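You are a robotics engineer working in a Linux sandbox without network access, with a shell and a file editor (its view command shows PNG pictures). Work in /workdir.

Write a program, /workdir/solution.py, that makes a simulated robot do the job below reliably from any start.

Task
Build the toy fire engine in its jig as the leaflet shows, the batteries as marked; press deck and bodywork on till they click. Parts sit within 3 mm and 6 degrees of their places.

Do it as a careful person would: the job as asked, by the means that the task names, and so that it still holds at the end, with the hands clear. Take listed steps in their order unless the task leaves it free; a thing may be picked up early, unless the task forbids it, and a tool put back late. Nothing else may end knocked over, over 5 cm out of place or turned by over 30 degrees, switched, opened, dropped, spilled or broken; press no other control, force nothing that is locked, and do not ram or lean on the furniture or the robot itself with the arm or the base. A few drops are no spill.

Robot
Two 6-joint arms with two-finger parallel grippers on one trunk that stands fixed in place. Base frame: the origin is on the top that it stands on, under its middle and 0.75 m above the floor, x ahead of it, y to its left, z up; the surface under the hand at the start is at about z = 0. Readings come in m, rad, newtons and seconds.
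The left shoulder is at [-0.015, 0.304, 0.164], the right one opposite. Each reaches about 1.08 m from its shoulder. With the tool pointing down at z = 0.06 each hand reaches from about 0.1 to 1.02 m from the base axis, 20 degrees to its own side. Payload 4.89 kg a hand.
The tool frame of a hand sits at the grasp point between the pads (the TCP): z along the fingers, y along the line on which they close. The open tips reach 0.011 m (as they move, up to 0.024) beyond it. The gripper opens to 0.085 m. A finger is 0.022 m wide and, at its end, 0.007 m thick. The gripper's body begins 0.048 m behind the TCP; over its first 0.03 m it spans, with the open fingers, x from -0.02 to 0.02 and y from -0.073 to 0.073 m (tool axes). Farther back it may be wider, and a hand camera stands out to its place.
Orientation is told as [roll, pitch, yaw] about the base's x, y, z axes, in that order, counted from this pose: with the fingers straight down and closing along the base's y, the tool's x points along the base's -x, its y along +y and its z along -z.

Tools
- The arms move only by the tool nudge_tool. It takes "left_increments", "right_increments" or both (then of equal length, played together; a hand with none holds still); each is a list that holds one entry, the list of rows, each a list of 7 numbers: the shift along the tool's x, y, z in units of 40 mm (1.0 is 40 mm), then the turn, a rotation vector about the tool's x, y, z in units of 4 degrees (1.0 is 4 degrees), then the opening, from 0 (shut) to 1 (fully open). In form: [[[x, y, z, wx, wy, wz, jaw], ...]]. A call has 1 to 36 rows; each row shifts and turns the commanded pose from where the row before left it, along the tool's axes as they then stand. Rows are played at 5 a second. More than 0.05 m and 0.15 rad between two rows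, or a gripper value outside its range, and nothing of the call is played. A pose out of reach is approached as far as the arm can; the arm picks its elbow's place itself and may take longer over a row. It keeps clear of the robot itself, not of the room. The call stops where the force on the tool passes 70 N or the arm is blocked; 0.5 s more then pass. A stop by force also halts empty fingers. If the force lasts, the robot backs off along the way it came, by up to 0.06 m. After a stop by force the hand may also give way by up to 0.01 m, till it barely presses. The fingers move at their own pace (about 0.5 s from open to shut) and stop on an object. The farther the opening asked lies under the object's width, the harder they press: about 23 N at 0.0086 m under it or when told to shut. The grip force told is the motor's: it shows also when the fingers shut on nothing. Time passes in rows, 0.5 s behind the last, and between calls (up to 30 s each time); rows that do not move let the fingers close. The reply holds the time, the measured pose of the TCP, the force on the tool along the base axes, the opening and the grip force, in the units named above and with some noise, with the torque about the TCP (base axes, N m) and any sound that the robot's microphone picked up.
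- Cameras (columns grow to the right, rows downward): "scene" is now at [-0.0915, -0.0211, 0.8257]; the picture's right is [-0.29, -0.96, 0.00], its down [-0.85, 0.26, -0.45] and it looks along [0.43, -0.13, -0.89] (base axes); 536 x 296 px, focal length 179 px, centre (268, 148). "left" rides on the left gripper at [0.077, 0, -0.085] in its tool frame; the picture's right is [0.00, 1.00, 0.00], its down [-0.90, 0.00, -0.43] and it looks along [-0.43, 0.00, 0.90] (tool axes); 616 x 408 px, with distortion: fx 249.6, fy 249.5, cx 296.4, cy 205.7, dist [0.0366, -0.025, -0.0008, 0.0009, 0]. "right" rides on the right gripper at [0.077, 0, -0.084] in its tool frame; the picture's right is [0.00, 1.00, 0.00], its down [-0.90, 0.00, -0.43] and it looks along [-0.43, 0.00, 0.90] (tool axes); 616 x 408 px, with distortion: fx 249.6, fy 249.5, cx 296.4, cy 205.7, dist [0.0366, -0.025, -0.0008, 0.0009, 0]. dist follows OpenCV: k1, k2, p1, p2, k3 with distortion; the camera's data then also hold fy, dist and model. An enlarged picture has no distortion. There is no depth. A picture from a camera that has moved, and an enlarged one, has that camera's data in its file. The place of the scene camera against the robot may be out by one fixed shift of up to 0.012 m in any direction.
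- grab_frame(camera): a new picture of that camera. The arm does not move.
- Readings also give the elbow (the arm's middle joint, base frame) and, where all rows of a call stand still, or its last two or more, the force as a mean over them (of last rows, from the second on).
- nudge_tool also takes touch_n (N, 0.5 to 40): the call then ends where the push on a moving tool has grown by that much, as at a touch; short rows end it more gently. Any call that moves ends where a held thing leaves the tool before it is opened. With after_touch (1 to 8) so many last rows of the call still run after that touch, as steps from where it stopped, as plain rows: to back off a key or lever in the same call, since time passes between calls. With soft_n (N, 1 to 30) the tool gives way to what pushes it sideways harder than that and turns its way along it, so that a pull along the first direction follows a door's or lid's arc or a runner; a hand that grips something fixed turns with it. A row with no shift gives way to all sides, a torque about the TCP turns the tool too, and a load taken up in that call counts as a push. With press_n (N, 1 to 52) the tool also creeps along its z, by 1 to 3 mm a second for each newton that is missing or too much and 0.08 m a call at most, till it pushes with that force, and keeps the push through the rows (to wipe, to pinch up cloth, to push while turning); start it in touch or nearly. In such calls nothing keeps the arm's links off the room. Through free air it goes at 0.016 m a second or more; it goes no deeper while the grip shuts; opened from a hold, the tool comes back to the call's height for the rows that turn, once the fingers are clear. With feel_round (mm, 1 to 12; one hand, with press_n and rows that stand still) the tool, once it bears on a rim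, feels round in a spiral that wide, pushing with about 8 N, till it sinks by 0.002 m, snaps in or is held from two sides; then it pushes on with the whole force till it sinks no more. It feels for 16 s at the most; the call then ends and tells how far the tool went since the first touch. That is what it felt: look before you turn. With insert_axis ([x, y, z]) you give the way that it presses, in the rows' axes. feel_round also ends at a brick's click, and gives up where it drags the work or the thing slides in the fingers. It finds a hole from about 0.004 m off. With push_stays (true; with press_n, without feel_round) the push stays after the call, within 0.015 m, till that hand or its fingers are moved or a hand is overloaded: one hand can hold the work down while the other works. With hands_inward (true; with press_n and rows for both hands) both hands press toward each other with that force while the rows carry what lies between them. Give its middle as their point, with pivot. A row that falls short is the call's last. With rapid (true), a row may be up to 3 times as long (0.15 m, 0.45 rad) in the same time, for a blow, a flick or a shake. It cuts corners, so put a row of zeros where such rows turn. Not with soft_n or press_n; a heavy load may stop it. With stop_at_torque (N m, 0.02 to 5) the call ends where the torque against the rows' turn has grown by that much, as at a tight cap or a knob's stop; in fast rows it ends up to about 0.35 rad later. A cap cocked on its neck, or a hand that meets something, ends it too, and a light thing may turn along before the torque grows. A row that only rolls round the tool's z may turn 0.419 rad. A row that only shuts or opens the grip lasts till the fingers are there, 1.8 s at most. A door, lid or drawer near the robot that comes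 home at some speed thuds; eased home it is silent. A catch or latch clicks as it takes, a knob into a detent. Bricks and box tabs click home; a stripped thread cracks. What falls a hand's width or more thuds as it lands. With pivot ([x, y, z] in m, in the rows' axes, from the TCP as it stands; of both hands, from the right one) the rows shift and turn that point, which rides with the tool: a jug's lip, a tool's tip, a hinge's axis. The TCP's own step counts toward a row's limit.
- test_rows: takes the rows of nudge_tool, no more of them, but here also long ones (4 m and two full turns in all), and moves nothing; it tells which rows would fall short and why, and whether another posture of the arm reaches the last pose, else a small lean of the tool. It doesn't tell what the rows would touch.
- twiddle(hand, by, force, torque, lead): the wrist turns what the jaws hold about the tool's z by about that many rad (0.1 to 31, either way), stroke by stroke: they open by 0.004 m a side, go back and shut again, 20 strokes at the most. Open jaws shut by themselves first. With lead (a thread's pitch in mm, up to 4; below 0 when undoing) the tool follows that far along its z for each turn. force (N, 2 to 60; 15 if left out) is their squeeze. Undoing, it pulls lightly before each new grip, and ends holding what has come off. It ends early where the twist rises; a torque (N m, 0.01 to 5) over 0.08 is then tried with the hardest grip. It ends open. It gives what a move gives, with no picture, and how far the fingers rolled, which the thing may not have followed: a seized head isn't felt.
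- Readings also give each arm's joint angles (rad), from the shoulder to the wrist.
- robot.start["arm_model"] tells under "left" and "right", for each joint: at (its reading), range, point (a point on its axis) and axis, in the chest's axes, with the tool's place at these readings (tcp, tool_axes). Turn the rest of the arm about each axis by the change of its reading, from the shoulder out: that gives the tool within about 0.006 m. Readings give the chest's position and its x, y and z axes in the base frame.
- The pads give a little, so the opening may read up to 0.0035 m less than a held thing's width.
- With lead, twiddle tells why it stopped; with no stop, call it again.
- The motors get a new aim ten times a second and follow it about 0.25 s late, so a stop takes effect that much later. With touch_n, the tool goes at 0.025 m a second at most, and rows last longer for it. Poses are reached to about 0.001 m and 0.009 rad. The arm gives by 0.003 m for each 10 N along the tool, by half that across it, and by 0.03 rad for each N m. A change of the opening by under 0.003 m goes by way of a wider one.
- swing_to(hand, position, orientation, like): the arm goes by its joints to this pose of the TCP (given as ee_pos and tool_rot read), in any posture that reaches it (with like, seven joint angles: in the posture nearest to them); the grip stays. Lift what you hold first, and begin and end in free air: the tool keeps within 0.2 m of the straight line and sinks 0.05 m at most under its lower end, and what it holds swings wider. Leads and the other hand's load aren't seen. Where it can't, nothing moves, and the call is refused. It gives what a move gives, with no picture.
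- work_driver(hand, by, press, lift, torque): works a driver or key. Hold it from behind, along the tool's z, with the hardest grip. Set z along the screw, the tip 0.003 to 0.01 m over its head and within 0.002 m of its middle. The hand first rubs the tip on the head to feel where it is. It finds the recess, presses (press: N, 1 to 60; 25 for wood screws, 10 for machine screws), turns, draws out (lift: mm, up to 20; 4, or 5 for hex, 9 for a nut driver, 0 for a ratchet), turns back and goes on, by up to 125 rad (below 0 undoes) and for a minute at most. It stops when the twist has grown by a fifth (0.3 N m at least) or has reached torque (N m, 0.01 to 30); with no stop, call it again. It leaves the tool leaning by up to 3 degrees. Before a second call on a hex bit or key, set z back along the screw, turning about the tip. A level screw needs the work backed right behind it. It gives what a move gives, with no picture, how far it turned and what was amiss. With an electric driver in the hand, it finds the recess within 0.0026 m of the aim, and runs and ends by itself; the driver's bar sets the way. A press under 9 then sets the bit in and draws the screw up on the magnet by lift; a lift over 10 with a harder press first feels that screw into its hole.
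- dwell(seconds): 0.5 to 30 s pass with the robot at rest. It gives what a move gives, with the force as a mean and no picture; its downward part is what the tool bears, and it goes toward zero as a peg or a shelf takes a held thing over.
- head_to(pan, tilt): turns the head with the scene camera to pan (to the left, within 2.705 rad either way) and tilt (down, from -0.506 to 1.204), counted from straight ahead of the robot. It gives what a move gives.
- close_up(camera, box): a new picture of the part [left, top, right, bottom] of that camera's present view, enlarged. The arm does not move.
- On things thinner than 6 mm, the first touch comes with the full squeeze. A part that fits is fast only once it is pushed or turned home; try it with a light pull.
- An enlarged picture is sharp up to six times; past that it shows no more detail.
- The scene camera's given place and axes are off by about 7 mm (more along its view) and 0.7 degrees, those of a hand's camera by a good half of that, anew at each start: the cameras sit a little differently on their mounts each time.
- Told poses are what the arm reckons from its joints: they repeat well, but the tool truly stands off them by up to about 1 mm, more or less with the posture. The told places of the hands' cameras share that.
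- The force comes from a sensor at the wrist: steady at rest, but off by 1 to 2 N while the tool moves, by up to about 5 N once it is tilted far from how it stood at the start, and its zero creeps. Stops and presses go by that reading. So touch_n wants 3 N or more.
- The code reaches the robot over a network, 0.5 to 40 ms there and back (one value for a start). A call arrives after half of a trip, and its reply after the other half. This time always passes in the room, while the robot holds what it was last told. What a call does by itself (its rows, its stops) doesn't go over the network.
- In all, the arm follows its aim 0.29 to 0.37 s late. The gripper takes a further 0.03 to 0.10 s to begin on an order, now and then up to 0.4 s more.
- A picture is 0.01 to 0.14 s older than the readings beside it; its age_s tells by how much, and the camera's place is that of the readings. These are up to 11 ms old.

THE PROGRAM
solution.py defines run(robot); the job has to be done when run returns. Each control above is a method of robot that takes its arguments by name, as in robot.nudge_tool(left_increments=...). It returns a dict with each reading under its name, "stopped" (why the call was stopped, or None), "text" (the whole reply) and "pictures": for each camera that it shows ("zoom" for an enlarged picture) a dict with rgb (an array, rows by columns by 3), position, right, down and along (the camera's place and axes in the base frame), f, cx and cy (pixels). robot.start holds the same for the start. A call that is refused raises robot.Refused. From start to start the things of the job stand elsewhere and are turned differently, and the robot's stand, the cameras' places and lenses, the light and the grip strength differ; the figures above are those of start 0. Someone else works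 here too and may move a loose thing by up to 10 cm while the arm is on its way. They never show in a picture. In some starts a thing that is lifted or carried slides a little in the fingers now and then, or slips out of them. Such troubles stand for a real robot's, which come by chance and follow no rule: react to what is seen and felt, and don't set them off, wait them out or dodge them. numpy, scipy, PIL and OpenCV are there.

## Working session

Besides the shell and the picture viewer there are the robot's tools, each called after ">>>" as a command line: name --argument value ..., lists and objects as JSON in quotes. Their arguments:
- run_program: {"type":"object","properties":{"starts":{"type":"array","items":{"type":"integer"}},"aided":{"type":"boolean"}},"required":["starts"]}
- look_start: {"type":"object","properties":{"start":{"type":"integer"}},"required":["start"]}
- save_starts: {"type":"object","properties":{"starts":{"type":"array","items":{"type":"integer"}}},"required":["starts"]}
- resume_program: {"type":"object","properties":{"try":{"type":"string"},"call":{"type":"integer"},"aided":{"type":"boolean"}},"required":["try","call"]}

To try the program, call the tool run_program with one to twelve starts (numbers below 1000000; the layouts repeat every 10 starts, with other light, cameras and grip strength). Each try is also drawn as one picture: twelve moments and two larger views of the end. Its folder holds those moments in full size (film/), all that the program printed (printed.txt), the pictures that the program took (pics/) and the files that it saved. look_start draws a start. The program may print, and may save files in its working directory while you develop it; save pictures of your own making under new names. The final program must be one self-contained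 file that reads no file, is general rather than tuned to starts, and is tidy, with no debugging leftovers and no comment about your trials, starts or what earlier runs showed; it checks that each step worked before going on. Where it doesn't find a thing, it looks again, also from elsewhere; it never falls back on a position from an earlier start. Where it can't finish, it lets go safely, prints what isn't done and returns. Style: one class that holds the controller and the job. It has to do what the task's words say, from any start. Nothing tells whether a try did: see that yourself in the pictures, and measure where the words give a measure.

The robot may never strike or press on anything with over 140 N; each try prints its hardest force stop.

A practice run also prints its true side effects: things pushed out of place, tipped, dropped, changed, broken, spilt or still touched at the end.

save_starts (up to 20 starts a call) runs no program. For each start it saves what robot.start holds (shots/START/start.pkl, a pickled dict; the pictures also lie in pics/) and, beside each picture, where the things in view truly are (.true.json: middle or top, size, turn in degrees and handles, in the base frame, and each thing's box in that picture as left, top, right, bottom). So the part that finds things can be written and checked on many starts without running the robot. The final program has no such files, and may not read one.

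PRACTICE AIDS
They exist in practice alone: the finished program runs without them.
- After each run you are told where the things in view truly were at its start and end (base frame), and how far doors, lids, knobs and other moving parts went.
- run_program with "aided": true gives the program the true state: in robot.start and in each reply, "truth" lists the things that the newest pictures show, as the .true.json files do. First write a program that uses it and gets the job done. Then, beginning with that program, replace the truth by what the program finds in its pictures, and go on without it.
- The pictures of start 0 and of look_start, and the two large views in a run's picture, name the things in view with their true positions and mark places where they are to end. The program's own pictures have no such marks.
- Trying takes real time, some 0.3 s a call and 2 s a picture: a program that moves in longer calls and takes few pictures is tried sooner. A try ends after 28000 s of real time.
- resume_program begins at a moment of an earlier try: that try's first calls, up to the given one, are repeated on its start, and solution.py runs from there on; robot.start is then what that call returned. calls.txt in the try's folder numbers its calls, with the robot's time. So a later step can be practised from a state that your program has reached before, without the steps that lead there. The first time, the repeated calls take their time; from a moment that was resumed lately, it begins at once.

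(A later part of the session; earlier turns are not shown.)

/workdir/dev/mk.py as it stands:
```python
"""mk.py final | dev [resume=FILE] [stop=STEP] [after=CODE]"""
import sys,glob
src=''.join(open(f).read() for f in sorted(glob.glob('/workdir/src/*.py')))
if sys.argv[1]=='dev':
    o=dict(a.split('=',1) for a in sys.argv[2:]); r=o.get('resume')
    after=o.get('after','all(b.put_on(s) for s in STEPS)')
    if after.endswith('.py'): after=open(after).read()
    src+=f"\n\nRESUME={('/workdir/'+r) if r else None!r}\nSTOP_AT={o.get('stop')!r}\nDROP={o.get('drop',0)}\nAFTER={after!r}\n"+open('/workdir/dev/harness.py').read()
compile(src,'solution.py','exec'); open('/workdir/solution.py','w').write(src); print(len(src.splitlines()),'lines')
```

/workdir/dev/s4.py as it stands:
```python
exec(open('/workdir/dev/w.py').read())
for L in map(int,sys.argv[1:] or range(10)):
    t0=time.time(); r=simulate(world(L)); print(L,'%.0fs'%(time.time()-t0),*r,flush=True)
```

```bash
cd /workdir; cat src/g_do.py; cat dev/harness.py
```

```text
    # ------------------------------------------------------------ handling

    def look_at(self, hand, part):
        """Measures a loose part and its near neighbours closely; tells whether it is where it was thought to be."""
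        view = self.close_up(hand, moved(part.pose, SHAPES[part.kind].corners))
        place, quality = recognise(view, part.kind, part.pose, self.things(part), all_ways=not part.sure)
        if quality < .3:
            return False
        part.pose, part.sure = place, True
        for near in self.loose:
            if near is not part and share_in_sight(view, SHAPES[near.kind], near.pose) > .6:
                place, quality = recognise(view, near.kind, near.pose, self.things(near), 4 * MM, False)
                near.pose = place if quality > .45 else near.pose
        return True

    def holds(self, plan):
        return abs(self.width(plan.hand) - plan.width) < 4.5 and self.now[plan.hand + '_grasp_force'] > 5

    def let_go(self, plan, height):
        self.set_jaw(plan.hand, plan.width + RELEASE)
        self.move(plan.hand, backed(self.aim[plan.hand], height), still=1)

    def grasp(self, plan):
        """Comes down on the part from above it and shuts the fingers; tells whether they hold it."""
        hand, take = plan.hand, take_of(plan)
        top = moved(plan.part.pose, SHAPES[plan.part.kind].corners)[:, 2].max()
        tips = moved(take, gripper(round(plan.opening)).corners)[:, 2].min()
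        near = backed(take, plan.rise - .01)
        above = line(self.aim[hand], near) + line(near, backed(take, top + .01 - tips))
        if not self.reaches(hand, above + [take]):
            return False
        if self.play(hand, above) or self.move(hand, take, touch_n=4, still=1):
            self.bumps.append((under_tips(plan.opening), self.tool(hand)))
        else:
            self.set_jaw(hand, plan.width + 3)
            self.set_jaw(hand, plan.width - 10)
            if self.holds(plan):
                off = inv(take) @ self.tool(hand)
                plan.hold, self.bumps = plan.hold @ pose(off[:3, 3] * (1, 0, 1), turn_of(off) * (0, 1, 0)), []
                return True
            self.set_jaw(hand, plan.opening)
        self.move(hand, near)
        return False

    def pick(self, plan):
        """Takes hold of the plan's part; False where that failed or has to be planned anew."""
        hand, part, expected = plan.hand, plan.part, take_of(plan)
        if not (self.calibrate(hand) and self.travel(hand, backed(expected, plan.rise), plan.opening)):
            part.barred.append((hand, expected))
            return False
        seen = self.look_at(hand, part)
        as_planned = seen and norm(turn_of(inv(expected) @ take_of(plan))) < .3 and self.pick_room(plan)
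        if as_planned and self.grasp(plan):
            return True
        part.barred.append((hand, take_of(plan) if as_planned else expected))
        if not seen or len(part.barred) % 3 == 0:
            self.find_again(part)
        return False

    def lost(self, plan):
        """Tells whether the part has left the fingers, and then finds it again."""
        if self.holds(plan):
            return False
        plan.part.pose = self.tool(plan.hand) @ inv(plan.hold)
        self.move(plan.hand, raised(self.aim[plan.hand], .04))
        self.find_again(plan.part)
        return True

    def carry(self, plan):
        """Takes the held part to above its goal; tells whether it is still in the hand there."""
        path = self.carry_path(plan, self.aim[plan.hand])
        if not (path and self.reaches(plan.hand, path + [plan.goal @ plan.hold])):
            plan.part.barred.append((plan.hand, take_of(plan)))
            self.let_go(plan, plan.rise)
            return False
        stopped = self.play(plan.hand, path, still=2)
        if self.lost(plan):
            return False
        if stopped:
            self.put_back(plan)
        return not stopped

    def set_down(self, plan, place):
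        """Lowers the held part, which is above this pose, till it stands, and lets it go; False if it fell first."""
        self.move(plan.hand, raised(place @ plan.hold, -6 * MM), touch_n=4, step=.002)
        if self.lost(plan):
            return False
        self.let_go(plan, plan.rise)
        plan.part.pose = place
        return True

    def put_back(self, plan):
        """Returns the held part to where it was taken, to be gripped otherwise."""
        hand, place = plan.hand, plan.part.pose @ plan.alike
        plan.part.barred.append((hand, take_of(plan)))
        start, goal = self.aim[hand], raised(place @ plan.hold, sag_of(plan.part.kind))
        a, b = raised(start, .04), raised(goal, .1)
        self.play(hand, self.carry_path(Record(**dict(vars(plan), goal=place, entry=0)), start)
                  or line(start, a) + swing(hand, a, b, .3) + line(b, goal))
        if not self.lost(plan):
            self.set_down(plan, place)

    def engine_in(self, view, others):
        """The jig's pose as this view shows it."""
        jig, quality = fit([view], joined(self.assembly(flat())), self.jig, (1.5 * MM, 1.5 * MM, .3 * MM, 0, 0, .005),
                           others)
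        return jig if quality > .25 else self.jig

    def line_up(self, plan):
        """Measures the held part and the engine in one picture, and allows for it where the part has shifted or
        slid in the fingers; gives the tool's pose at which the part sits, or None where the picture is unclear."""
        body, tool, others = SHAPES[plan.part.kind], self.tool(plan.hand), self.assembly()
        held, sway = tool @ inv(plan.hold), sway_of(plan.part.kind)
        pads = inv(held) @ flat(*moved(tool, (0, 0, (fingertip(plan.width) - PAD) * MM)), yaw_of(tool))
        view = self.close_up(plan.hand, np.concatenate([moved(place, body.corners) for place in (held, plan.goal)]))
        level, quality = fit([view], body, held, (1.5 * MM, .3 * MM, 0, 0, .01, 0), others, pads)
        starts = [search(view, body, held @ pads @ pose(turn=(0, pitch, 0)) @ inv(pads),
                         (0, 0, 12 * MM, 0, sway / 3, 0), others, pads) for pitch in {-.7 * sway, 0, .7 * sway}]
        slid, better = ranked([fit([view], body, start, (.3 * MM, .3 * MM, 4 * MM, .005, sway / 8, .005), others, pads)
                               for start in starts], [view], body, others)[0]
        sunk = (middle_of(body, held) - middle_of(body, slid))[2]
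        if better > max(quality + .06, .3) and misplaced(body, held, slid) > 2 * MM and sunk > -MM:
            held = slid
        elif quality > .25:
            held = between(held, level, np.clip(norm((level - held)[:3, 3]) / MM - .8, 0, 1))
        else:
            return None
        plan.hold = inv(held) @ tool
        return self.seat_of(self.step, self.engine_in(view, [(body, held)])) @ plan.hold

    def push(self, hand, step, aim):
        """Pushes the step's part down to this pose of the tool, harder each time, till it clicks or, where it has
        no catch, is there; gives how far above that pose the tool ends. A part with a catch is crept up on, and
        spared hard pushes once it has clicked, since those undo the joint beneath it."""
        before = self.snaps
        self.move(hand, raised(aim, 6 * MM), touch_n=5, step=.002)
        for force in (3, 5, 7, 11, 17, 26) if step.click else (5, 10):
            self.move(hand, raised(aim, -(2 + force / 2) * MM), touch_n=force, step=.0005 if step.click else .002)
            proud = self.tool(hand)[2, 3] - aim[2, 3]
            if self.snaps > before:
                self.clicked.add(step.name)
                break
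            if (force >= 7 and (step.name in self.clicked or abs(proud) > 3 * MM)) if step.click else proud < 2 * MM:
                break
        return proud

    def set_in(self, plan, put):
        """Lowers the held part into its place, with this pose of the tool; tells whether it went all the way."""
        hand, step, before = plan.hand, self.step, self.snaps
        for shift in ((0, 0), (1.3, 0), (-1.3, 0), (0, 1.3), (0, -1.3)):
            aim = shifted(put, self.jig[:3, :2] @ shift * MM)
            self.move(hand, raised(aim, step.entry + 3 * MM), still=1, touch_n=6)
            if self.push(hand, step, aim) < 2.5 * MM or self.snaps > before or not self.holds(plan):
                return True
            self.move(hand, raised(aim, step.entry + 5 * MM), touch_n=12)
        return False

    def not_fast(self):
        """How many of the joints that should have clicked by now have not, or have come apart again."""
        return sum(step.click for step in STEPS[:STEPS.index(self.step) + 1]) - self.snaps + self.pops

    def press(self, step, seat, top):
        """Presses with the fingertips on one top of a part; tells whether that is down at its full depth."""
        x, y, z, opening = top
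        spots = [(grip.cost + .3 * norm(seat @ grip.hold - self.aim[hand]) + 2 * (hand != self.active), hand,
                  seat @ grip.hold) for grip in grips(opening, z, (x,), (y,), (0, 90), 30) for hand in SIDE]
        for _, hand, spot in sorted(spots, key=lambda entry: entry[0]):
            if (arm_allows(hand, [spot], opening) and limbs_clear(hand, [spot], self.room(hand))
                    and shaft_gap(raised(spot, 3 * MM), opening, .04, self.room(hand)) > MM
                    and self.travel(hand, backed(spot, .05), opening)):
                self.move(hand, backed(spot, 15 * MM), touch_n=5)
                proud = self.push(hand, step, spot)
                self.move(hand, backed(spot, .05), still=1)
                return -3 * MM < proud < 1.5 * MM
        return False

    def check(self, part):
        """Measures from two sides how the step's part sits; gives its pose in the jig, or None where it seems amiss."""
        body, seat = SHAPES[part.kind], part.pose
        views = self.look_round(moved(seat, body.corners), 2)
        for view in views:
            view.camera = self.jig @ inv(self.engine_in(view, [(body, seat)])) @ view.camera
        spin = 0 if part.kind == 'axle' else .05
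        found = [fit(views, body, start, (3 * MM, 3 * MM, 3 * MM, .05, spin, .05), self.assembly(),
                     pose(middle_of(body, flat()))) for start in (seat, *rungs_off(part.kind, seat))]
        place, quality = ranked(found, views, body, self.assembly())[0]
        if quality < .27 or misplaced(body, seat, place) > 3.5 * MM:
            return None
        error = inv(seat) @ place
        return inv(self.jig) @ seat @ flat(*.7 * error[:2, 3], 0, .7 * yaw_of(error))

    def read_marks(self):
        """Reads which end of each battery bay bears the plus; tells whether that was clear."""
        chassis = self.jig @ self.built['chassis'].pose
        bays = moved(chassis, block(BAY_X - 28, BAY_X + 28, -26, 26, 0, 16) * MM)
        for hand, slant, turn in itertools.product(self.hands_for(bays[0]), (0, .25, -.25, .5), (0, 1.5, -1.5)):
            toward = np.arctan2(*(bays.mean(0) - base_of(hand))[1::-1])
            goal = viewpoint(bays.mean(0), .2, yaw_of(self.aim[hand]) + turn, slant, toward)
            if not (arm_allows(hand, [goal], JAW + 20) and self.calibrate(hand) and self.travel(hand, goal)):
                continue
            view = self.close_up(hand, bays, 15 * MM)
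            place, _ = fit([view], SHAPES['chassis'], chassis, (2 * MM, 2 * MM, MM, 0, 0, .01), self.assembly()[:1])

            def upright_bar(x, y):
                """How bright it is where a plus has its second bar."""
                pixels = project(view, moved(place, np.array([[(x, y - 3, FLOOR), (x, y + 3, FLOOR)]]) * MM))
                return sampled(view.tone, pixels)[..., 0].mean()

            lead = {name: upright_bar(BAY_X + MARK_X, y) - upright_bar(BAY_X - MARK_X, y)
                    for name, y in (('left battery', BAY_Y), ('right battery', -BAY_Y))}
            if min(map(abs, lead.values())) > .2:
                self.plus_forward = {name: value > 0 for name, value in lead.items()}
                return True
        return False

    # ------------------------------------------------------------ the job

    def relay(self, part):
        """Moves a part to a spot from which it can be put on; tells whether there was a way to try."""
        step = next(step for step in STEPS if step.kind == part.kind and step.name not in self.built)
        plan = self.relay_plan(part, step)
        if plan and self.pick(plan) and self.carry(plan):
            part.barred = []
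            if self.set_down(plan, plan.goal) and plan.lie[2, 2] < .999:
                self.find_again(part)
        return plan is not None

    def make_room(self, part):
        """Moves away a loose part that hems this one in; tells whether there was one to try."""
        outline = moved(part.pose, SHAPES[part.kind].outline)
        near = [(gap(outline, [(SHAPES[rest.kind], rest.pose)], .04), rest) for rest in self.loose if rest is not part]
        return any(self.relay(rest) for apart, rest in sorted(near, key=lambda entry: entry[0]) if apart < .02)

    def prepare(self):
        """Lays out anew, while the jig is empty, the parts that could not go straight to their places."""
        for step in {step.kind: step for step in STEPS[::-1]}.values():
            for _ in range(4):
                later = self.at_turn(step)
                if not any(self.relay(part) for part in self.lying(step.kind) if not later.direct_plan(part)):
                    break

    def fit_in(self, plan):
        """Takes a part to its place and leaves it there; tells whether it got so far."""
        if not (self.pick(plan) and self.carry(plan)):
            return False
        put = self.line_up(plan)
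        if self.lost(plan):
            return False
        if put is None or not self.set_in(plan, put):
            self.put_back(plan)
            return False
        self.let_go(plan, plan.entry + .035)
        return True

    def finish(self, part):
        """Makes sure that a part left at its place sits there and, where it should, has clicked home."""
        step = self.step
        part.pose = self.seat_of(step)
        place = self.check(part)
        seen = place is not None and (step.name in self.clicked or not step.click)
        heard = step.click and self.not_fast() <= 0
        if not (seen or heard or all(self.press(step, part.pose, top) for top in TOPS[step.kind])):
            self.find_again(part)
            return False
        self.forget(part)
        self.built[step.name] = Record(kind=step.kind, pose=self.seat_of(step, flat()) if place is None else place)
        self.secure()
        return True

    def put_on(self, step):
        """Does one step of the leaflet; tells whether it worked."""
        self.step, surveys = step, 0
        if step.kind == 'battery' and not self.plus_forward and not self.read_marks():
            return False
        for _ in range(14):
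            fallen_in = [part for part in self.lying(step.kind) for alike, _ in ALIKE.get(step.kind, [(flat(), 0)])
                         if misplaced(SHAPES[step.kind], part.pose @ alike, self.seat_of(step)) < 4 * MM]
            if fallen_in and self.finish(fallen_in[0]):
                return True
            parts = self.lying(step.kind)
            plan = min(filter(None, map(self.direct_plan, parts)), key=lambda plan: plan.cost, default=None)
            if plan:
                if self.fit_in(plan) and self.finish(plan.part):
                    return True
            elif not (any(map(self.relay, parts)) or any(map(self.make_room, parts))):
                surveys += 1
                if surveys > 2:
                    break
                self.survey()
        return False

    def secure(self):
        """While a joint is not fast, presses on each part with a catch in turn: only a push on the part itself
        clicks it home."""
        for step in [step for step in STEPS[::-1] if step.click and step.name in self.built] * 2:
            for top in TOPS[step.kind]:
                if self.not_fast() > 0:
                    self.press(step, self.jig @ self.built[step.name].pose, top)

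    def withdraw(self):
        """Sets down what the hand at work may still hold, and takes it up and away from the engine."""
        hand = self.active
        if hand and self.width(hand) > 3 and self.now[hand + '_grasp_force'] > 5:
            self.move(hand, raised(self.aim[hand], -self.aim[hand][2, 3]), step=.005, touch_n=4)
            self.set_jaw(hand, self.width(hand) + RELEASE)
            self.move(hand, backed(self.aim[hand], .08))
        if hand and not self.travel(hand, aside(hand, .35)):
            self.move(hand, raised(self.aim[hand], .1), touch_n=10)

    def build(self):
        try:
            if self.find_jig():
                self.survey()
                self.prepare()
                all(map(self.put_on, STEPS))
        except self.robot.Refused as refusal:
            print('The robot refused:', refusal)
        self.withdraw()
        left = [step.name for step in STEPS if step.name not in self.built]
        if left:
            print('Not put on:', ', '.join(left))
        else:
            print('Not all parts have clicked home.' if self.not_fast() > 0 else 'The fire engine is built.')


def run(robot):
    FireEngineBuilder(robot).build()
# practice harness: logs calls, draws fits, keeps states for resume_program
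import sys,pickle,time,os,traceback,glob as _glob
LOG=open('log.txt','w')
def log(*a): print(*a,file=LOG,flush=True)
def say(*a): log(*a); print(*a)
def r1(v,n=1): return np.round(np.asarray(v,float),n).tolist()
def ptxt(m): return f"({m[0,3]/MM:.1f},{m[1,3]/MM:.1f},{m[2,3]/MM:.1f} y{np.degrees(yaw_of(m)):.1f})"
NAME={id(v):k for k,v in SHAPES.items()}
CUR=Record(n=0,b=None,depth=0,truth=None,ref=None,drop=False,close=[]); RNG=np.random.default_rng()
def overlay(view,body,place,others,col):
    if not hasattr(view,'no'): return
    if getattr(view,'im',None) is None: view.im=(255*(view.rgb/255.)**.7).astype(np.uint8)
    e=visible_edges(view,body,place,others,4)
    for a in np.round(project(view,moved(place,e.points))).astype(int): view.im[a[1],a[0]]=col
    cv2.imwrite(f'fit_{view.no:03d}.png',view.im[...,::-1])
_fit,_recognise=fit,recognise
def fit(views,body,place,spread,others=(),pivot=np.eye(4),*a,**k):
    new,q=_fit(views,body,place,spread,others,pivot,*a,**k)
    if not CUR.depth:
        ref=CUR.ref if CUR.ref is not None and id(body) in NAME else place
        d=inv(ref@pivot)@new@pivot
        log('   fit',*[getattr(v,'no','-') for v in views],NAME.get(id(body),'engine'),'d',r1(d[:3,3]/MM),r1(np.degrees(turn_of(d))),'q %.2f'%q)
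        for v in views: overlay(v,body,new,others,(255,0,255) if id(body) in NAME else (0,255,255))
    return new,q
TN={'chassis':'chassis','wheel axle':'axle','drive gearbox':'gearbox','penlight battery':'battery','bench seat':'seat','hose reel':'reel','deck':'deck','cab':'cab','light bar':'lightbar','tank body':'tank','turntable':'turntable','ladder':'ladder'}
def truth(label,kind,place,axes=None):
    S=SHAPES[kind]; c=moved(place,(S.low+S.high)/2); T=[t for t in CUR.truth or [] if TN.get(t['name'])==kind]
    if T:
        t=min(T,key=lambda t:norm(t['centre']-c)); R=(place if axes is None else axes)[:3,:3]
        log('   TRUE',label,kind,r1((t['centre']-c)@R/MM),'yaw',r1((t['yaw']-np.degrees(yaw_of(place))+90)%180-90),'tilt',t['tilt'])
def recognise(view,kind,place,others=(),*a,**k):
    CUR.depth+=1; new,q=_recognise(view,kind,place,others,*a,**k); CUR.depth-=1
    if CUR.b.verbose: log('   rec',getattr(view,'no','-'),kind,ptxt(place),'->',ptxt(new),'q %.2f'%q); overlay(view,SHAPES[kind],new,others,(255,0,255))
    return new,q
DROPPED=set()
class Dev(FireEngineBuilder):
    verbose=True; last_stop=None
    def __init__(s,robot): super().__init__(robot); CUR.b=s; s.t0=time.time()
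    def call(s,name,**k):
        CUR.n+=1; r=super().call(name,**k); CUR.truth=r.get('truth') or CUR.truth; s.last_stop=r.get('stopped') or s.last_stop
        hand='left' if 'left_increments' in k else 'right' if 'right_increments' in k else k.get('camera') or k.get('hand') or s.active or 'right'
        extra=' | '.join(l for l in r['text'].split('\n') if l and not l.startswith(('t:','left_','right_','chest','head pan','left joints','right joints','The pictures','pictures','stops so far')))
        if 'leant' in extra or 'its limit' in extra or 'pop' in extra: print(CUR.n,extra[:90])
        if name=='test_rows':
            if 'in reach' not in extra: log(CUR.n,name,extra[:300])
        elif name in('close_up','grab_frame'):
            log(CUR.n,name,hand); pickle.dump(dict(pic=list(r['pictures'].values())[0],mount=s.mount.get(hand),tool=s.tool(hand) if hand in SIDE else None,width=s.width(hand) if hand in SIDE else 0,hand=hand,truth=r.get('truth'),jig=s.jig,built=s.built,loose=s.loose,step=s.step.name,now={a:b for a,b in s.now.items() if a!='pictures'}),open(f'pic_{CUR.n:03d}.pkl','wb'))
        else:
            rows=k.get(hand+'_increments',[[]])[0]; opt={a:(r1(b,2) if a=='insert_axis' else b) for a,b in k.items() if 'increments' not in a}
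            log(CUR.n,'t%.1f'%r['t'],name[:5],hand[0],len(rows),opt or '',ptxt(s.tool(hand)),'F',r1(r[hand+'_force']),'w%.1f'%s.width(hand),'g%.0f'%r[hand+'_grasp_force'],extra[:260].replace('the force on the tool changed by as much as was asked; the commanded pose now lies on the row\'s line, as far along as the tool got','TOUCH'))
        return r
    def close_up(s,*a,**k): v=super().close_up(*a,**k); v.no=CUR.n; return v
    def frame(s,*a,**k): v=super().frame(*a,**k); v.no=CUR.n; return v
    def identify(s,views,kind,*a,**k):
        s.verbose=False; f=super().identify(views,kind,*a,**k); s.verbose=True
        log('  identify',kind,[ptxt(p) for p in f]); return f
    def calibrate(s,hand):
        new=hand not in s.mount; ok=super().calibrate(hand)
        if new: log('  calibrate',hand,ok,*((r1(s.mount[hand][:3,3]/MM),r1(np.degrees(turn_of(s.mount[hand])),2),ptxt(s.jig)) if ok else ()))
        return ok
    def set_in(s,plan,put):
        n=CUR.n; ok=super().set_in(plan,put); d=s.tool(s.active)[:3,3]-put[:3,3]; log('  SET',s.step.name,ok,r1(d/MM),'calls',CUR.n-n)
        if CUR.n-n>5: say('set_in',s.step.name,ok,n,CUR.n-n)
        return ok
    def relay(s,part):
        t=time.time(); f=fallen_over(part); r=super().relay(part)
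        if f or not r: say('relay',part.kind,'fallen' if f else '',r,CUR.n)
        return r
    def pick(s,plan):
        log(f"  PICK {plan.part.kind} {plan.hand} cost {plan.cost:.1f} lean {np.degrees(np.arccos(min(1,-take_of(plan)[2,2]))):.0f} room {plan.room/MM:.1f} at {ptxt(plan.part.pose)} goal {ptxt(plan.goal)} tilt {np.degrees(norm(turn_of(plan.lie))):.0f} w {plan.width}")
        nb=len(plan.part.barred); ok=super().pick(plan)
        if not ok and len(plan.part.barred)>nb: say('pick failed',plan.part.kind,CUR.n)
        return ok
    def carry(s,plan):
        key=(s.step.name,len(s.built)); CUR.drop=RNG.random()<DROP and key not in DROPPED; mine=CUR.drop
        if mine: DROPPED.add(key)
        s.last_stop=None; ok=super().carry(plan); CUR.drop=False
        if not ok and not mine: say('carry failed',plan.part.kind,CUR.n,str(s.last_stop)[-60:-20])
        return ok
    def line_up(s,plan):
        CUR.ref=held=s.tool(plan.hand)@inv(plan.hold); old=plan.hold; r=super().line_up(plan); CUR.ref=None
        d=old@inv(plan.hold)
        if norm(d-np.eye(4))>5e-4: say('slid',s.step.name,CUR.n,r1(d[:3,3]/MM),r1(np.degrees(turn_of(d))))
        truth('held',plan.part.kind,held,flat(yaw=yaw_of(plan.hold@np.eye(4))+yaw_of(held))); return r
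    def look_at(s,hand,part):
        r=super().look_at(hand,part); truth('loose',part.kind,part.pose); return r
    def read_marks(s):
        r=super().read_marks(); log('  marks',r,s.plus_forward); return r
    def put_back(s,plan): say('put back',plan.part.kind,CUR.n); super().put_back(plan)
    def press(s,step,*a): n=s.not_fast(); r=super().press(step,*a); say('pressed',step.name,r,n,'->',s.not_fast(),CUR.n); return r
    def check(s,part):
        r=super().check(part); truth('seated',s.step.kind,s.seat_of(s.step) if r is None else s.jig@r)
        if r is None: say('check failed',s.step.name,CUR.n)
        return r
    def search_for(s,kind,views,hints=()):
        n=CUR.n; known=s.things(); T=[t for t in CUR.truth or [] if TN.get(t['name'])==kind]; CUR.close=[]
        CUR.depth+=1; ok=super().search_for(kind,views,hints); CUR.depth-=1
        p=s.loose[-1].pose if ok else None; T=[t for t in CUR.truth or [] if TN.get(t['name'])==kind] or T
        pickle.dump(dict(kind=kind,views=[v.no for v in views],close=[v.no for v in CUR.close],known=[(NAME[id(b)],m) for b,m in known],fixed=s.fixed,truth=T,found=p,hints=hints),open(f'search_{n:03d}.pkl','wb'))
        if ok:
            c=middle_of(SHAPES[kind],p); t=min(T,key=lambda t:norm(t['centre']-c)) if T else None
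            say('found',kind,n,ptxt(p),'up',r1(p[2,:3],2),*(('err',r1((t['centre']-c)/MM,0),'yaw',t['yaw'],'tilt',t['tilt']) if t else ()))
            for v in CUR.close: overlay(v,SHAPES[kind],p,s.things(s.loose[-1]),(255,0,255))
        else: say('NOT found',kind,n,[(t['centre'],t['tilt']) for t in T])
        return ok
    def look_round(s,*a): v=super().look_round(*a); CUR.close=CUR.close+v if CUR.depth else v; return v
    def survey(s): say('survey',CUR.n) if s.loose or len(s.built)>1 else 0; super().survey()
    def play(s,hand,path,still=0,**k):
        if CUR.drop:
            CUR.drop=False; n=int(RNG.integers(2,len(path)+1)); tilt=pose(turn=RNG.normal(size=3)*(.04,.08,.04)*(n<len(path)-3))
            head=path[:n-1]+[path[n-1]@tilt]; head=line(s.aim[hand],head[0],.05,.14)+[q for a,c in zip(head,head[1:]) for q in line(a,c,.05,.14)]
            tail=[q@tilt for q in (path[n:n+2]+[path[min(n+1,len(path)-1)]]*3)[:3]]; rows=s.rows(hand,head+tail)
            for r in rows[-4:]: r[6]=min(1,(s.width(hand)+8)/JAW)
            for i in range(0,len(rows),36): s.call('nudge_tool',**{hand+'_increments':[rows[i:i+36]]})
            s.aim[hand]=s.tool(hand); say(f'DROP {s.step.name} {n}/{len(path)} call {CUR.n}'); return 'dropped'
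        return super().play(hand,path,still,**k)
    def keep(s):
        d={k:v for k,v in vars(s).items() if k not in('robot','now')}
        pickle.dump(d,open(f'state_{CUR.n:03d}.pkl','wb'))
    def put_on(s,step):
        if step.name in s.built: return True
        log(f'== {step.name} (call {CUR.n}, t {s.now["t"]:.0f}, wall {time.time()-s.t0:.0f})'); s.keep()
        if STOP_AT==step.name: return False
        return super().put_on(step)
    def prepare(s):
        log(f'== prepare (call {CUR.n}, t {s.now["t"]:.0f}, wall {time.time()-s.t0:.0f})'); s.keep(); super().prepare()
def run(robot):
    b=Dev(robot)
    try:
        if RESUME:
            vars(b).update(pickle.load(open(RESUME,'rb'))); b.t0=time.time(); CUR.n=int(RESUME[-7:-4]); b.step=[s for s in STEPS if s.name==b.step.name][0]
            exec(AFTER,dict(globals(),b=b))
        else: b.build()
    except Exception: log(traceback.format_exc()); print(traceback.format_exc()[-700:])
    say('calls',CUR.n,'t',b.now['t'],'wall %.0f'%(time.time()-b.t0))
```

```bash
cd /workdir; export OMP_NUM_THREADS=1 OPENBLAS_NUM_THREADS=1; python dev/mk.py dev; time python dev/s4.py 2>&1 | tail -40
```

```text
1969 lines
0 6s True [dec>R3.2/20d] cha:R0.9 axl:R0.2 axl:R0.3 axl:R0.2 bat:R0.4 bat:R0.4 gea:L3.3 dec:R2.3 ree:R0.1 ree:R0.1 sea:R0.6 tan:R0.6 cab:R0.6 tur:R0.4 lig:R0.3 lad:R0.4
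1 11s True [ree>R2.3/10d] [lig>L4.4/10d] cha:L0.2 axl:L0.1 axl:L0.4 axl:R2.0 bat:R0.4 bat:R0.4 gea:R1.0 dec:R0.9 ree:R0.1 ree:R0.2 sea:R0.6 tan:R0.6 cab:R0.8 tur:R0.5 lig:R0.8 lad:R0.4
2 7s True cha:R0.9/10d axl:R0.2 axl:R0.4 axl:R0.9 bat:R0.6 bat:R1.7/10d gea:R0.7 dec:R0.7 ree:R0.3 ree:R0.9/10d sea:R1.7 tan:R0.2 cab:R0.1 tur:R1.7/10d/g5 lig:R0.3 lad:R0.1
3 21s True [ree>L6.3/30d/g5] cha:L3.3/20d axl:L0.2 axl:L0.2 axl:L1.4/15d bat:L0.3 bat:L0.5 gea:L0.2 dec:L2.1/20d ree:L0.1 ree:L1.2/10d sea:L3.8/20d tan:L0.2 cab:R3.5 tur:R0.8 lig:R0.5 lad:R0.2
4 5s True cha:R0.8 axl:R0.3 axl:R0.4 axl:R0.3 bat:R0.4 bat:R0.4 gea:R0.8 dec:R0.6 ree:R0.1 ree:L3.3 sea:R2.2 tan:R1.5/10d cab:R0.5 tur:R0.4 lig:R0.2 lad:R0.4
5 6s True cha:R5.2/10d axl:R0.9 axl:L1.7 axl:L0.4 bat:L0.3 bat:L0.5 gea:L4.1/20d/g4 dec:L0.6 ree:L0.1 ree:L0.3 sea:L0.5 tan:L0.2 cab:L2.2/20d tur:L1.3/10d lig:L0.5 lad:L0.2
6 21s True [lad>R9.9/40d/g4] cha:R1.0 axl:R0.2 axl:R0.3 axl:R0.3 bat:R0.5 bat:R0.4 gea:R3.3/10d/g1 dec:R0.9 ree:R0.1 ree:R3.5/20d/g2 sea:R0.5 tan:R0.7 cab:R2.4/20d tur:R0.4 lig:R0.2 lad:R2.7/20d
7 11s True [sea>R3.9/20d/g2] [dec>R0.9/10d] cha:R2.7/20d axl:R0.3 axl:R0.3 axl:R0.2 bat:R1.1 [bat>R0.5] bat:R4.9/30d gea:R1.2 dec:R1.6 ree:R0.2 ree:R1.8/10d sea:R0.3 tan:R0.9/10d cab:R0.5 tur:R0.8 lig:R0.3 lad:R3.4/20d
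8 10s True [lad>L3.2] cha:L0.7 axl:L0.3 axl:L0.3 axl:R1.8 bat:R0.5 bat:R0.3 gea:R1.6 dec:R1.6/10d ree:R0.1 ree:R0.1 sea:L4.4/10d tan:R2.0 cab:R0.2 tur:R0.3 lig:R2.1/10d/g3 lad:R0.6
9 6s True [cha>L3.3] cha:R2.3 axl:R0.4 axl:R0.4 axl:R0.7 bat:R0.7 bat:R1.7/10d gea:R0.3 dec:R0.1 ree:R0.4 ree:R1.6/10d sea:R1.5/10d tan:R0.1 cab:R0.7 tur:R0.5 lig:R0.3 lad:R0.6
real	1m45.627s
user	1m44.434s
sys	0m0.374s
```

>>> run_program --starts '[111,113,118,119,110,116]' --aided true

```text
start 111: the program ran to its end; ended at 605 s after 428 calls; force stops 0; side effects: none; picture: runs/020_start111/film.png
truly, at the start (base frame, m): chassis middle [0.243, 0.03, 0.015], turned -92.0 degrees; wheel axle middle [0.407, 0.214, 0.022], turned 132.0 degrees; wheel axle middle [0.065, -0.119, 0.022], turned 117.0 degrees; wheel axle middle [0.164, -0.221, 0.022], turned -177.0 degrees; drive gearbox middle [0.365, -0.238, 0.011], turned -97.0 degrees; penlight battery middle [0.439, -0.085, 0.012], turned 2.0 degrees; penlight battery middle [0.441, -0.131, 0.012], turned 2.0 degrees; bench seat middle [0.164, -0.115, 0.017], turned -45.0 degrees; hose reel middle [0.321, -0.098, 0.01], turned -9.0 degrees; hose reel middle [0.342, -0.382, 0.01], turned 64.0 degrees; deck middle [0.171, -0.688, 0.018], turned -48.0 degrees; cab middle [0.353, -0.702, 0.029], turned 52.0 degrees; light bar middle [0.104, -0.288, 0.008], turned 31.0 degrees; tank body middle [0.365, -0.492, 0.029], turned 92.0 degrees; turntable middle [0.404, -0.345, 0.012], turned 131.0 degrees; ladder middle [0.48, -0.621, 0.006], turned -68.0 degrees
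truly, at the end (base frame, m): chassis middle [0.275, -0.28, 0.037], turned -90.0 degrees; wheel axle middle [0.276, -0.238, 0.034], turned 90.0 degrees; wheel axle middle [0.276, -0.166, 0.034], turned 90.0 degrees; wheel axle middle [0.275, -0.38, 0.034], turned 90.0 degrees; drive gearbox middle [0.276, -0.309, 0.037], turned -90.0 degrees; penlight battery middle [0.29, -0.202, 0.033], turned -90.0 degrees; penlight battery middle [0.262, -0.202, 0.033], turned 90.0 degrees; bench seat middle [0.276, -0.368, 0.076], turned -90.0 degrees; hose reel middle [0.29, -0.169, 0.062], turned -69.0 degrees; hose reel middle [0.261, -0.169, 0.062], turned 33.0 degrees; deck middle [0.275, -0.283, 0.049], turned -90.0 degrees; cab middle [0.276, -0.379, 0.081], turned -90.0 degrees; light bar middle [0.276, -0.392, 0.112], turned -90.0 degrees; tank body middle [0.275, -0.273, 0.081], turned -90.0 degrees; turntable middle [0.276, -0.223, 0.108], turned -90.0 degrees; ladder middle [0.276, -0.291, 0.116], turned -89.0 degrees
slid seat 302 [-0.1, -0.0, -0.0] [0.0, 0.1, -0.0]
The fire engine is built.
calls 428 t 605.5 wall 1014

start 113: the program ran to its end; ended at 738 s after 478 calls; force stops 0; side effects: none; picture: runs/020_start113/film.png
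truly, at the start (base frame, m): chassis middle [0.262, 0.386, 0.015], turned -82.0 degrees; wheel axle middle [0.509, 0.48, 0.022], turned 18.0 degrees; wheel axle middle [0.041, 0.25, 0.022], turned -146.0 degrees; wheel axle middle [0.061, 0.125, 0.022], turned 77.0 degrees; drive gearbox middle [0.376, 0.102, 0.011], turned -89.0 degrees; penlight battery middle [0.463, 0.204, 0.012], turned 8.0 degrees; penlight battery middle [0.47, 0.158, 0.012], turned 8.0 degrees; hose reel middle [0.555, 0.275, 0.01], turned 172.0 degrees; hose reel middle [0.521, -0.338, 0.01], turned 98.0 degrees; deck middle [0.223, -0.346, 0.018], turned -106.0 degrees; cab middle [0.479, -0.456, 0.029], turned -49.0 degrees; light bar middle [0.29, -0.167, 0.008], turned -95.0 degrees; tank body middle [0.428, -0.225, 0.029], turned -79.0 degrees; turntable middle [0.192, -0.033, 0.012], turned -40.0 degrees; ladder middle [0.42, -0.1, 0.006], turned -169.0 degrees; battery rest middle [0.466, 0.181, 0.004], turned -82.0 degrees
truly, at the end (base frame, m): chassis middle [0.275, 0.02, 0.037], turned -90.0 degrees; wheel axle middle [0.276, 0.062, 0.034], turned -90.0 degrees; wheel axle middle [0.275, -0.08, 0.034], turned -90.0 degrees; wheel axle middle [0.276, 0.133, 0.034], turned 89.0 degrees; drive gearbox middle [0.275, -0.01, 0.037], turned -90.0 degrees; penlight battery middle [0.289, 0.097, 0.033], turned -90.0 degrees; penlight battery middle [0.262, 0.097, 0.033], turned 90.0 degrees; hose reel middle [0.261, 0.13, 0.062], turned 172.0 degrees; hose reel middle [0.29, 0.131, 0.062], turned 128.0 degrees; deck middle [0.275, 0.017, 0.049], turned -90.0 degrees; cab middle [0.275, -0.079, 0.081], turned -90.0 degrees; light bar middle [0.275, -0.092, 0.112], turned -90.0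 degrees; tank body middle [0.275, 0.027, 0.081], turned -90.0 degrees; turntable middle [0.275, 0.077, 0.108], turned -90.0 degrees; ladder middle [0.275, 0.009, 0.116], turned -90.0 degrees; hand brush middle [0.4, -0.77, 0.049], turned -86.0 degrees
slid left battery 169 [0.2, -0.0, 0.0] [-0.0, 0.0, 0.0]
slid right battery 191 [0.1, 0.1, -0.0] [0.0, 0.0, -0.0]
pick failed reel 272
pick failed seat 313
pick failed seat 313
446 heard: snap, pop | stopped in row 14 (right hand): the force on the tool changed by as muc
pressed ladder True 1 -> 1 462
pressed lightbar True 1 -> 1 470
pressed turntable True 1 -> 0 476
The fire engine is built.
calls 478 t 737.7 wall 1241

start 118: the program ran to its end; ended at 827 s after 529 calls; force stops 0; side effects: none; picture: runs/020_start118/film.png
truly, at the start (base frame, m): chassis middle [0.165, 0.004, 0.015], turned 82.0 degrees; wheel axle middle [0.232, 0.224, 0.022], turned -89.0 degrees; wheel axle middle [0.313, -0.027, 0.024], turned 160.0 degrees; wheel axle middle [0.491, 0.124, 0.022], turned -141.0 degrees; drive gearbox middle [0.368, -0.178, 0.011], turned -76.0 degrees; penlight battery middle [0.47, -0.147, 0.012], turned 12.0 degrees; penlight battery middle [0.48, -0.192, 0.012], turned 12.0 degrees; bench seat middle [0.196, -0.243, 0.017], turned 90.0 degrees; hose reel middle [0.43, -0.33, 0.01], turned -117.0 degrees; hose reel middle [0.404, -0.084, 0.01], turned -11.0 degrees; deck middle [0.147, -0.622, 0.018], turned 134.0 degrees; light bar middle [0.355, -0.293, 0.008], turned -44.0 degrees; tank body middle [0.522, -0.508, 0.029], turned 2.0 degrees; turntable middle [0.381, -0.407, 0.012], turned 173.0 degrees; ladder middle [0.113, -0.272, 0.006], turned 112.0 degrees; carton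 of wheels middle [0.64, 0.14, 0.075], turned -89.0 degrees
truly, at the end (base frame, m): chassis middle [0.276, -0.28, 0.037], turned -90.0 degrees; wheel axle middle [0.276, -0.166, 0.034], turned -90.0 degrees; wheel axle middle [0.276, -0.38, 0.034], turned 90.0 degrees; wheel axle middle [0.276, -0.239, 0.034], turned -90.0 degrees; bench seat middle [0.276, -0.368, 0.076], turned -91.0 degrees; hose reel middle [0.29, -0.169, 0.062], turned -86.0 degrees; hose reel middle [0.261, -0.169, 0.062], turned -11.0 degrees; deck middle [0.276, -0.283, 0.049], turned -90.0 degrees; cab middle [0.276, -0.379, 0.081], turned -90.0 degrees; light bar middle [0.276, -0.392, 0.112], turned -89.0 degrees; tank body middle [0.276, -0.273, 0.081], turned -90.0 degrees; turntable middle [0.275, -0.223, 0.108], turned -90.0 degrees; ladder middle [0.276, -0.291, 0.116], turned -90.0 degrees; carton of ladders middle [0.65, -0.72, 0.055], turned -92.0 degrees
pick failed ladder 53
pick failed ladder 57
found ladder 72 (112.1,-272.2,0.0 y112.4) up [-0.0, 0.0, 1.0] err [1.0, 0.0, -0.0] yaw 112.0 tilt 0
pick failed ladder 81
found chassis 116 (172.3,-34.5,8.6 y40.6) up [0.05, -0.05, 1.0] err [1.0, -1.0, -0.0] yaw 41.0 tilt 4
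carry failed chassis 125 ng left the tool; the commanded pose is 
slid middle axle 182 [0.0, -0.3, -4.4] [-0.4, 0.0, -0.1]
put back deck 295
slid deck 310 [-0.3, -0.5, -2.1] [-0.0, 1.6, 0.0]
slid tank 403 [0.4, -0.3, -4.2] [0.0, 0.4, 0.2]
497 heard: snap, pop | stopped in row 15 (right hand): the force on the tool changed by as muc
pressed ladder True 1 -> 1 513
pressed lightbar True 1 -> 1 521
pressed turntable True 1 -> 0 527
The fire engine is built.
calls 529 t 826.7 wall 1328

start 119: the program ran to its end; ended at 630 s after 429 calls; force stops 0; side effects: none; picture: runs/020_start119/film.png
truly, at the start (base frame, m): chassis middle [0.097, -0.224, 0.015], turned -150.0 degrees; wheel axle middle [0.309, -0.107, 0.022], turned 96.0 degrees; wheel axle middle [0.47, -0.197, 0.022], turned 60.0 degrees; wheel axle middle [0.23, -0.313, 0.022], turned -40.0 degrees; drive gearbox middle [0.386, -0.518, 0.011], turned -101.0 degrees; penlight battery middle [0.472, -0.393, 0.012], turned 3.0 degrees; penlight battery middle [0.475, -0.439, 0.012], turned 3.0 degrees; bench seat middle [0.511, -0.29, 0.017], turned 159.0 degrees; hose reel middle [0.345, -0.709, 0.01], turned -9.0 degrees; deck middle [0.255, -0.876, 0.018], turned -89.0 degrees; cab middle [0.447, -0.997, 0.029], turned 155.0 degrees; tank body middle [0.344, -0.863, 0.029], turned -90.0 degrees; turntable middle [0.479, -0.593, 0.012], turned -69.0 degrees; ladder middle [0.483, -0.866, 0.006], turned -145.0 degrees; motor cap middle [0.355, 0.085, 0.008], turned -90.0 degrees; wheel rest middle [0.365, -0.245, 0.005], turned -90.0 degrees
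truly, at the end (base frame, m): chassis middle [0.275, -0.581, 0.037], turned -90.0 degrees; wheel axle middle [0.275, -0.538, 0.034], turned -90.0 degrees; wheel axle middle [0.275, -0.466, 0.034], turned -90.0 degrees; wheel axle middle [0.275, -0.68, 0.034], turned -90.0 degrees; drive gearbox middle [0.275, -0.61, 0.037], turned -90.0 degrees; penlight battery middle [0.288, -0.504, 0.033], turned -90.0 degrees; penlight battery middle [0.261, -0.504, 0.033], turned 90.0 degrees; bench seat middle [0.275, -0.669, 0.076], turned -90.0 degrees; hose reel middle [0.26, -0.47, 0.062], turned -58.0 degrees; hose reel middle [0.289, -0.469, 0.062], turned -9.0 degrees; deck middle [0.275, -0.584, 0.049], turned -90.0 degrees; cab middle [0.275, -0.68, 0.081], turned -89.0 degrees; light bar middle [0.275, -0.693, 0.112], turned -90.0 degrees; tank body middle [0.275, -0.574, 0.081], turned -90.0 degrees; turntable middle [0.275, -0.524, 0.108], turned -90.0 degrees; ladder middle [0.275, -0.592, 0.116], turned -90.0 degrees
pick failed chassis 49
pick failed chassis 52
The fire engine is built.
calls 429 t 629.8 wall 1078

start 110: the program ran to its end; ended at 648 s after 449 calls; force stops 0; side effects: none; picture: runs/020_start110/film.png
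truly, at the start (base frame, m): chassis middle [0.155, 0.008, 0.015], turned 69.0 degrees; wheel axle middle [0.243, 0.228, 0.022], turned -3.0 degrees; wheel axle middle [0.35, 0.201, 0.022], turned -94.0 degrees; wheel axle middle [0.387, -0.299, 0.022], turned 50.0 degrees; drive gearbox middle [0.09, -0.241, 0.011], turned -31.0 degrees; penlight battery middle [0.447, -0.113, 0.012], turned 1.0 degrees; penlight battery middle [0.449, -0.159, 0.012], turned 1.0 degrees; bench seat middle [0.425, -0.448, 0.017], turned 2.0 degrees; hose reel middle [0.466, -0.288, 0.01], turned -73.0 degrees; hose reel middle [0.283, -0.052, 0.01], turned 94.0 degrees; deck middle [0.154, -0.565, 0.018], turned -4.0 degrees; cab middle [0.395, -0.755, 0.029], turned 7.0 degrees; light bar middle [0.515, -0.542, 0.008], turned -149.0 degrees; tank body middle [0.365, -0.592, 0.029], turned 88.0 degrees; turntable middle [0.456, -0.381, 0.012], turned -90.0 degrees; ladder middle [0.45, -0.59, 0.006], turned -98.0 degrees
truly, at the end (base frame, m): chassis middle [0.275, -0.28, 0.037], turned -90.0 degrees; wheel axle middle [0.275, -0.38, 0.034], turned -90.0 degrees; wheel axle middle [0.274, -0.237, 0.034], turned -90.0 degrees; wheel axle middle [0.274, -0.166, 0.034], turned 90.0 degrees; penlight battery middle [0.289, -0.202, 0.033], turned -90.0 degrees; penlight battery middle [0.26, -0.203, 0.033], turned 90.0 degrees; bench seat middle [0.275, -0.368, 0.076], turned -90.0 degrees; hose reel middle [0.259, -0.169, 0.062], turned -42.0 degrees; hose reel middle [0.289, -0.169, 0.062], turned 59.0 degrees; deck middle [0.275, -0.283, 0.049], turned -90.0 degrees; cab middle [0.275, -0.379, 0.081], turned -90.0 degrees; light bar middle [0.275, -0.392, 0.112], turned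 -90.0 degrees; tank body middle [0.275, -0.273, 0.081], turned -89.0 degrees; turntable middle [0.274, -0.223, 0.108], turned -89.0 degrees; ladder middle [0.274, -0.291, 0.116], turned -90.0 degrees; carton of ladders middle [0.65, -0.72, 0.055], turned -92.0 degrees
slid rear axle 82 [-0.2, -0.4, -5.7] [-0.4, 0.0, -0.0]
pick failed battery 165
slid deck 253 [0.4, 0.0, 0.0] [-0.0, 0.2, 0.0]
pick failed turntable 381
The fire engine is built.
calls 449 t 648.3 wall 1075

start 116: the program ran to its end; ended at 810 s after 577 calls; force stops 0; side effects: none; picture: runs/020_start116/film.png
truly, at the start (base frame, m): chassis middle [0.164, -0.119, 0.015], turned 68.0 degrees; wheel axle middle [0.488, 0.113, 0.022], turned 67.0 degrees; wheel axle middle [0.22, 0.107, 0.022], turned 79.0 degrees; wheel axle middle [0.461, -0.002, 0.022], turned 170.0 degrees; drive gearbox middle [0.355, -0.168, 0.011], turned -82.0 degrees; penlight battery middle [0.467, -0.139, 0.012], turned -3.0 degrees; penlight battery middle [0.465, -0.185, 0.012], turned -3.0 degrees; bench seat middle [0.459, -0.37, 0.017], turned -60.0 degrees; hose reel middle [0.4, -0.331, 0.01], turned -103.0 degrees; hose reel middle [0.342, -0.305, 0.01], turned -19.0 degrees; deck middle [0.251, -0.614, 0.018], turned 86.0 degrees; cab middle [0.148, -0.607, 0.029], turned 67.0 degrees; light bar middle [0.48, -0.46, 0.008], turned -131.0 degrees; tank body middle [0.381, -0.585, 0.029], turned 47.0 degrees; turntable middle [0.408, -0.459, 0.012], turned 139.0 degrees; ladder middle [0.191, -0.378, 0.006], turned 84.0 degrees
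truly, at the end (base frame, m): chassis middle [0.275, -0.28, 0.037], turned -90.0 degrees; wheel axle middle [0.274, -0.167, 0.034], turned 90.0 degrees; wheel axle middle [0.275, -0.239, 0.034], turned 90.0 degrees; wheel axle middle [0.274, -0.381, 0.034], turned 90.0 degrees; drive gearbox middle [0.274, -0.309, 0.037], turned -90.0 degrees; penlight battery middle [0.289, -0.203, 0.033], turned -90.0 degrees; penlight battery middle [0.262, -0.203, 0.033], turned 90.0 degrees; bench seat middle [0.274, -0.369, 0.076], turned -90.0 degrees; hose reel middle [0.29, -0.169, 0.062], turned -73.0 degrees; hose reel middle [0.26, -0.169, 0.062], turned -19.0 degrees; deck middle [0.275, -0.283, 0.049], turned -90.0 degrees; cab middle [0.274, -0.38, 0.081], turned -90.0 degrees; light bar middle [0.275, -0.393, 0.112], turned -90.0 degrees; tank body middle [0.275, -0.274, 0.081], turned -90.0 degrees; turntable middle [0.275, -0.224, 0.108], turned -91.0 degrees; ladder middle [0.274, -0.292, 0.116], turned -91.0 degrees
pick failed ladder 38
pick failed gearbox 193
slid gearbox 204 [-2.1, 0.4, 0.1] [-0.0, 8.0, -0.0]
set_in gearbox False 204 25
put back gearbox 229
found tank 364 (362.4,-576.6,0.0 y18.0) up [-0.0, 0.0, 1.0] err [-61.0, -3.0, -0.0] yaw 19.0 tilt 0
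carry failed tank 373 ng left the tool; the commanded pose is 
found tank 385 (300.3,-579.4,0.0 y19.1) up [-0.0, 0.0, 1.0] err [1.0, -1.0, -0.0] yaw 19.0 tilt 0
pick failed tank 394
slid turntable 451 [-0.5, 0.0, -0.0] [-0.0, -0.1, 0.0]
set_in turntable False 451 30
put back turntable 481
slid lightbar 519 [0.1, -0.1, -3.3] [-0.0, 0.0, 0.0]
slid ladder 542 [-0.2, 0.0, -3.8] [-0.0, 3.1, 0.2]
545 heard: snap, pop | stopped in row 15 (right hand): the force on the tool changed by as muc
pressed ladder True 1 -> 1 561
pressed lightbar True 1 -> 1 569
pressed turntable True 1 -> 0 575
The fire engine is built.
calls 577 t 809.7 wall 1559
```

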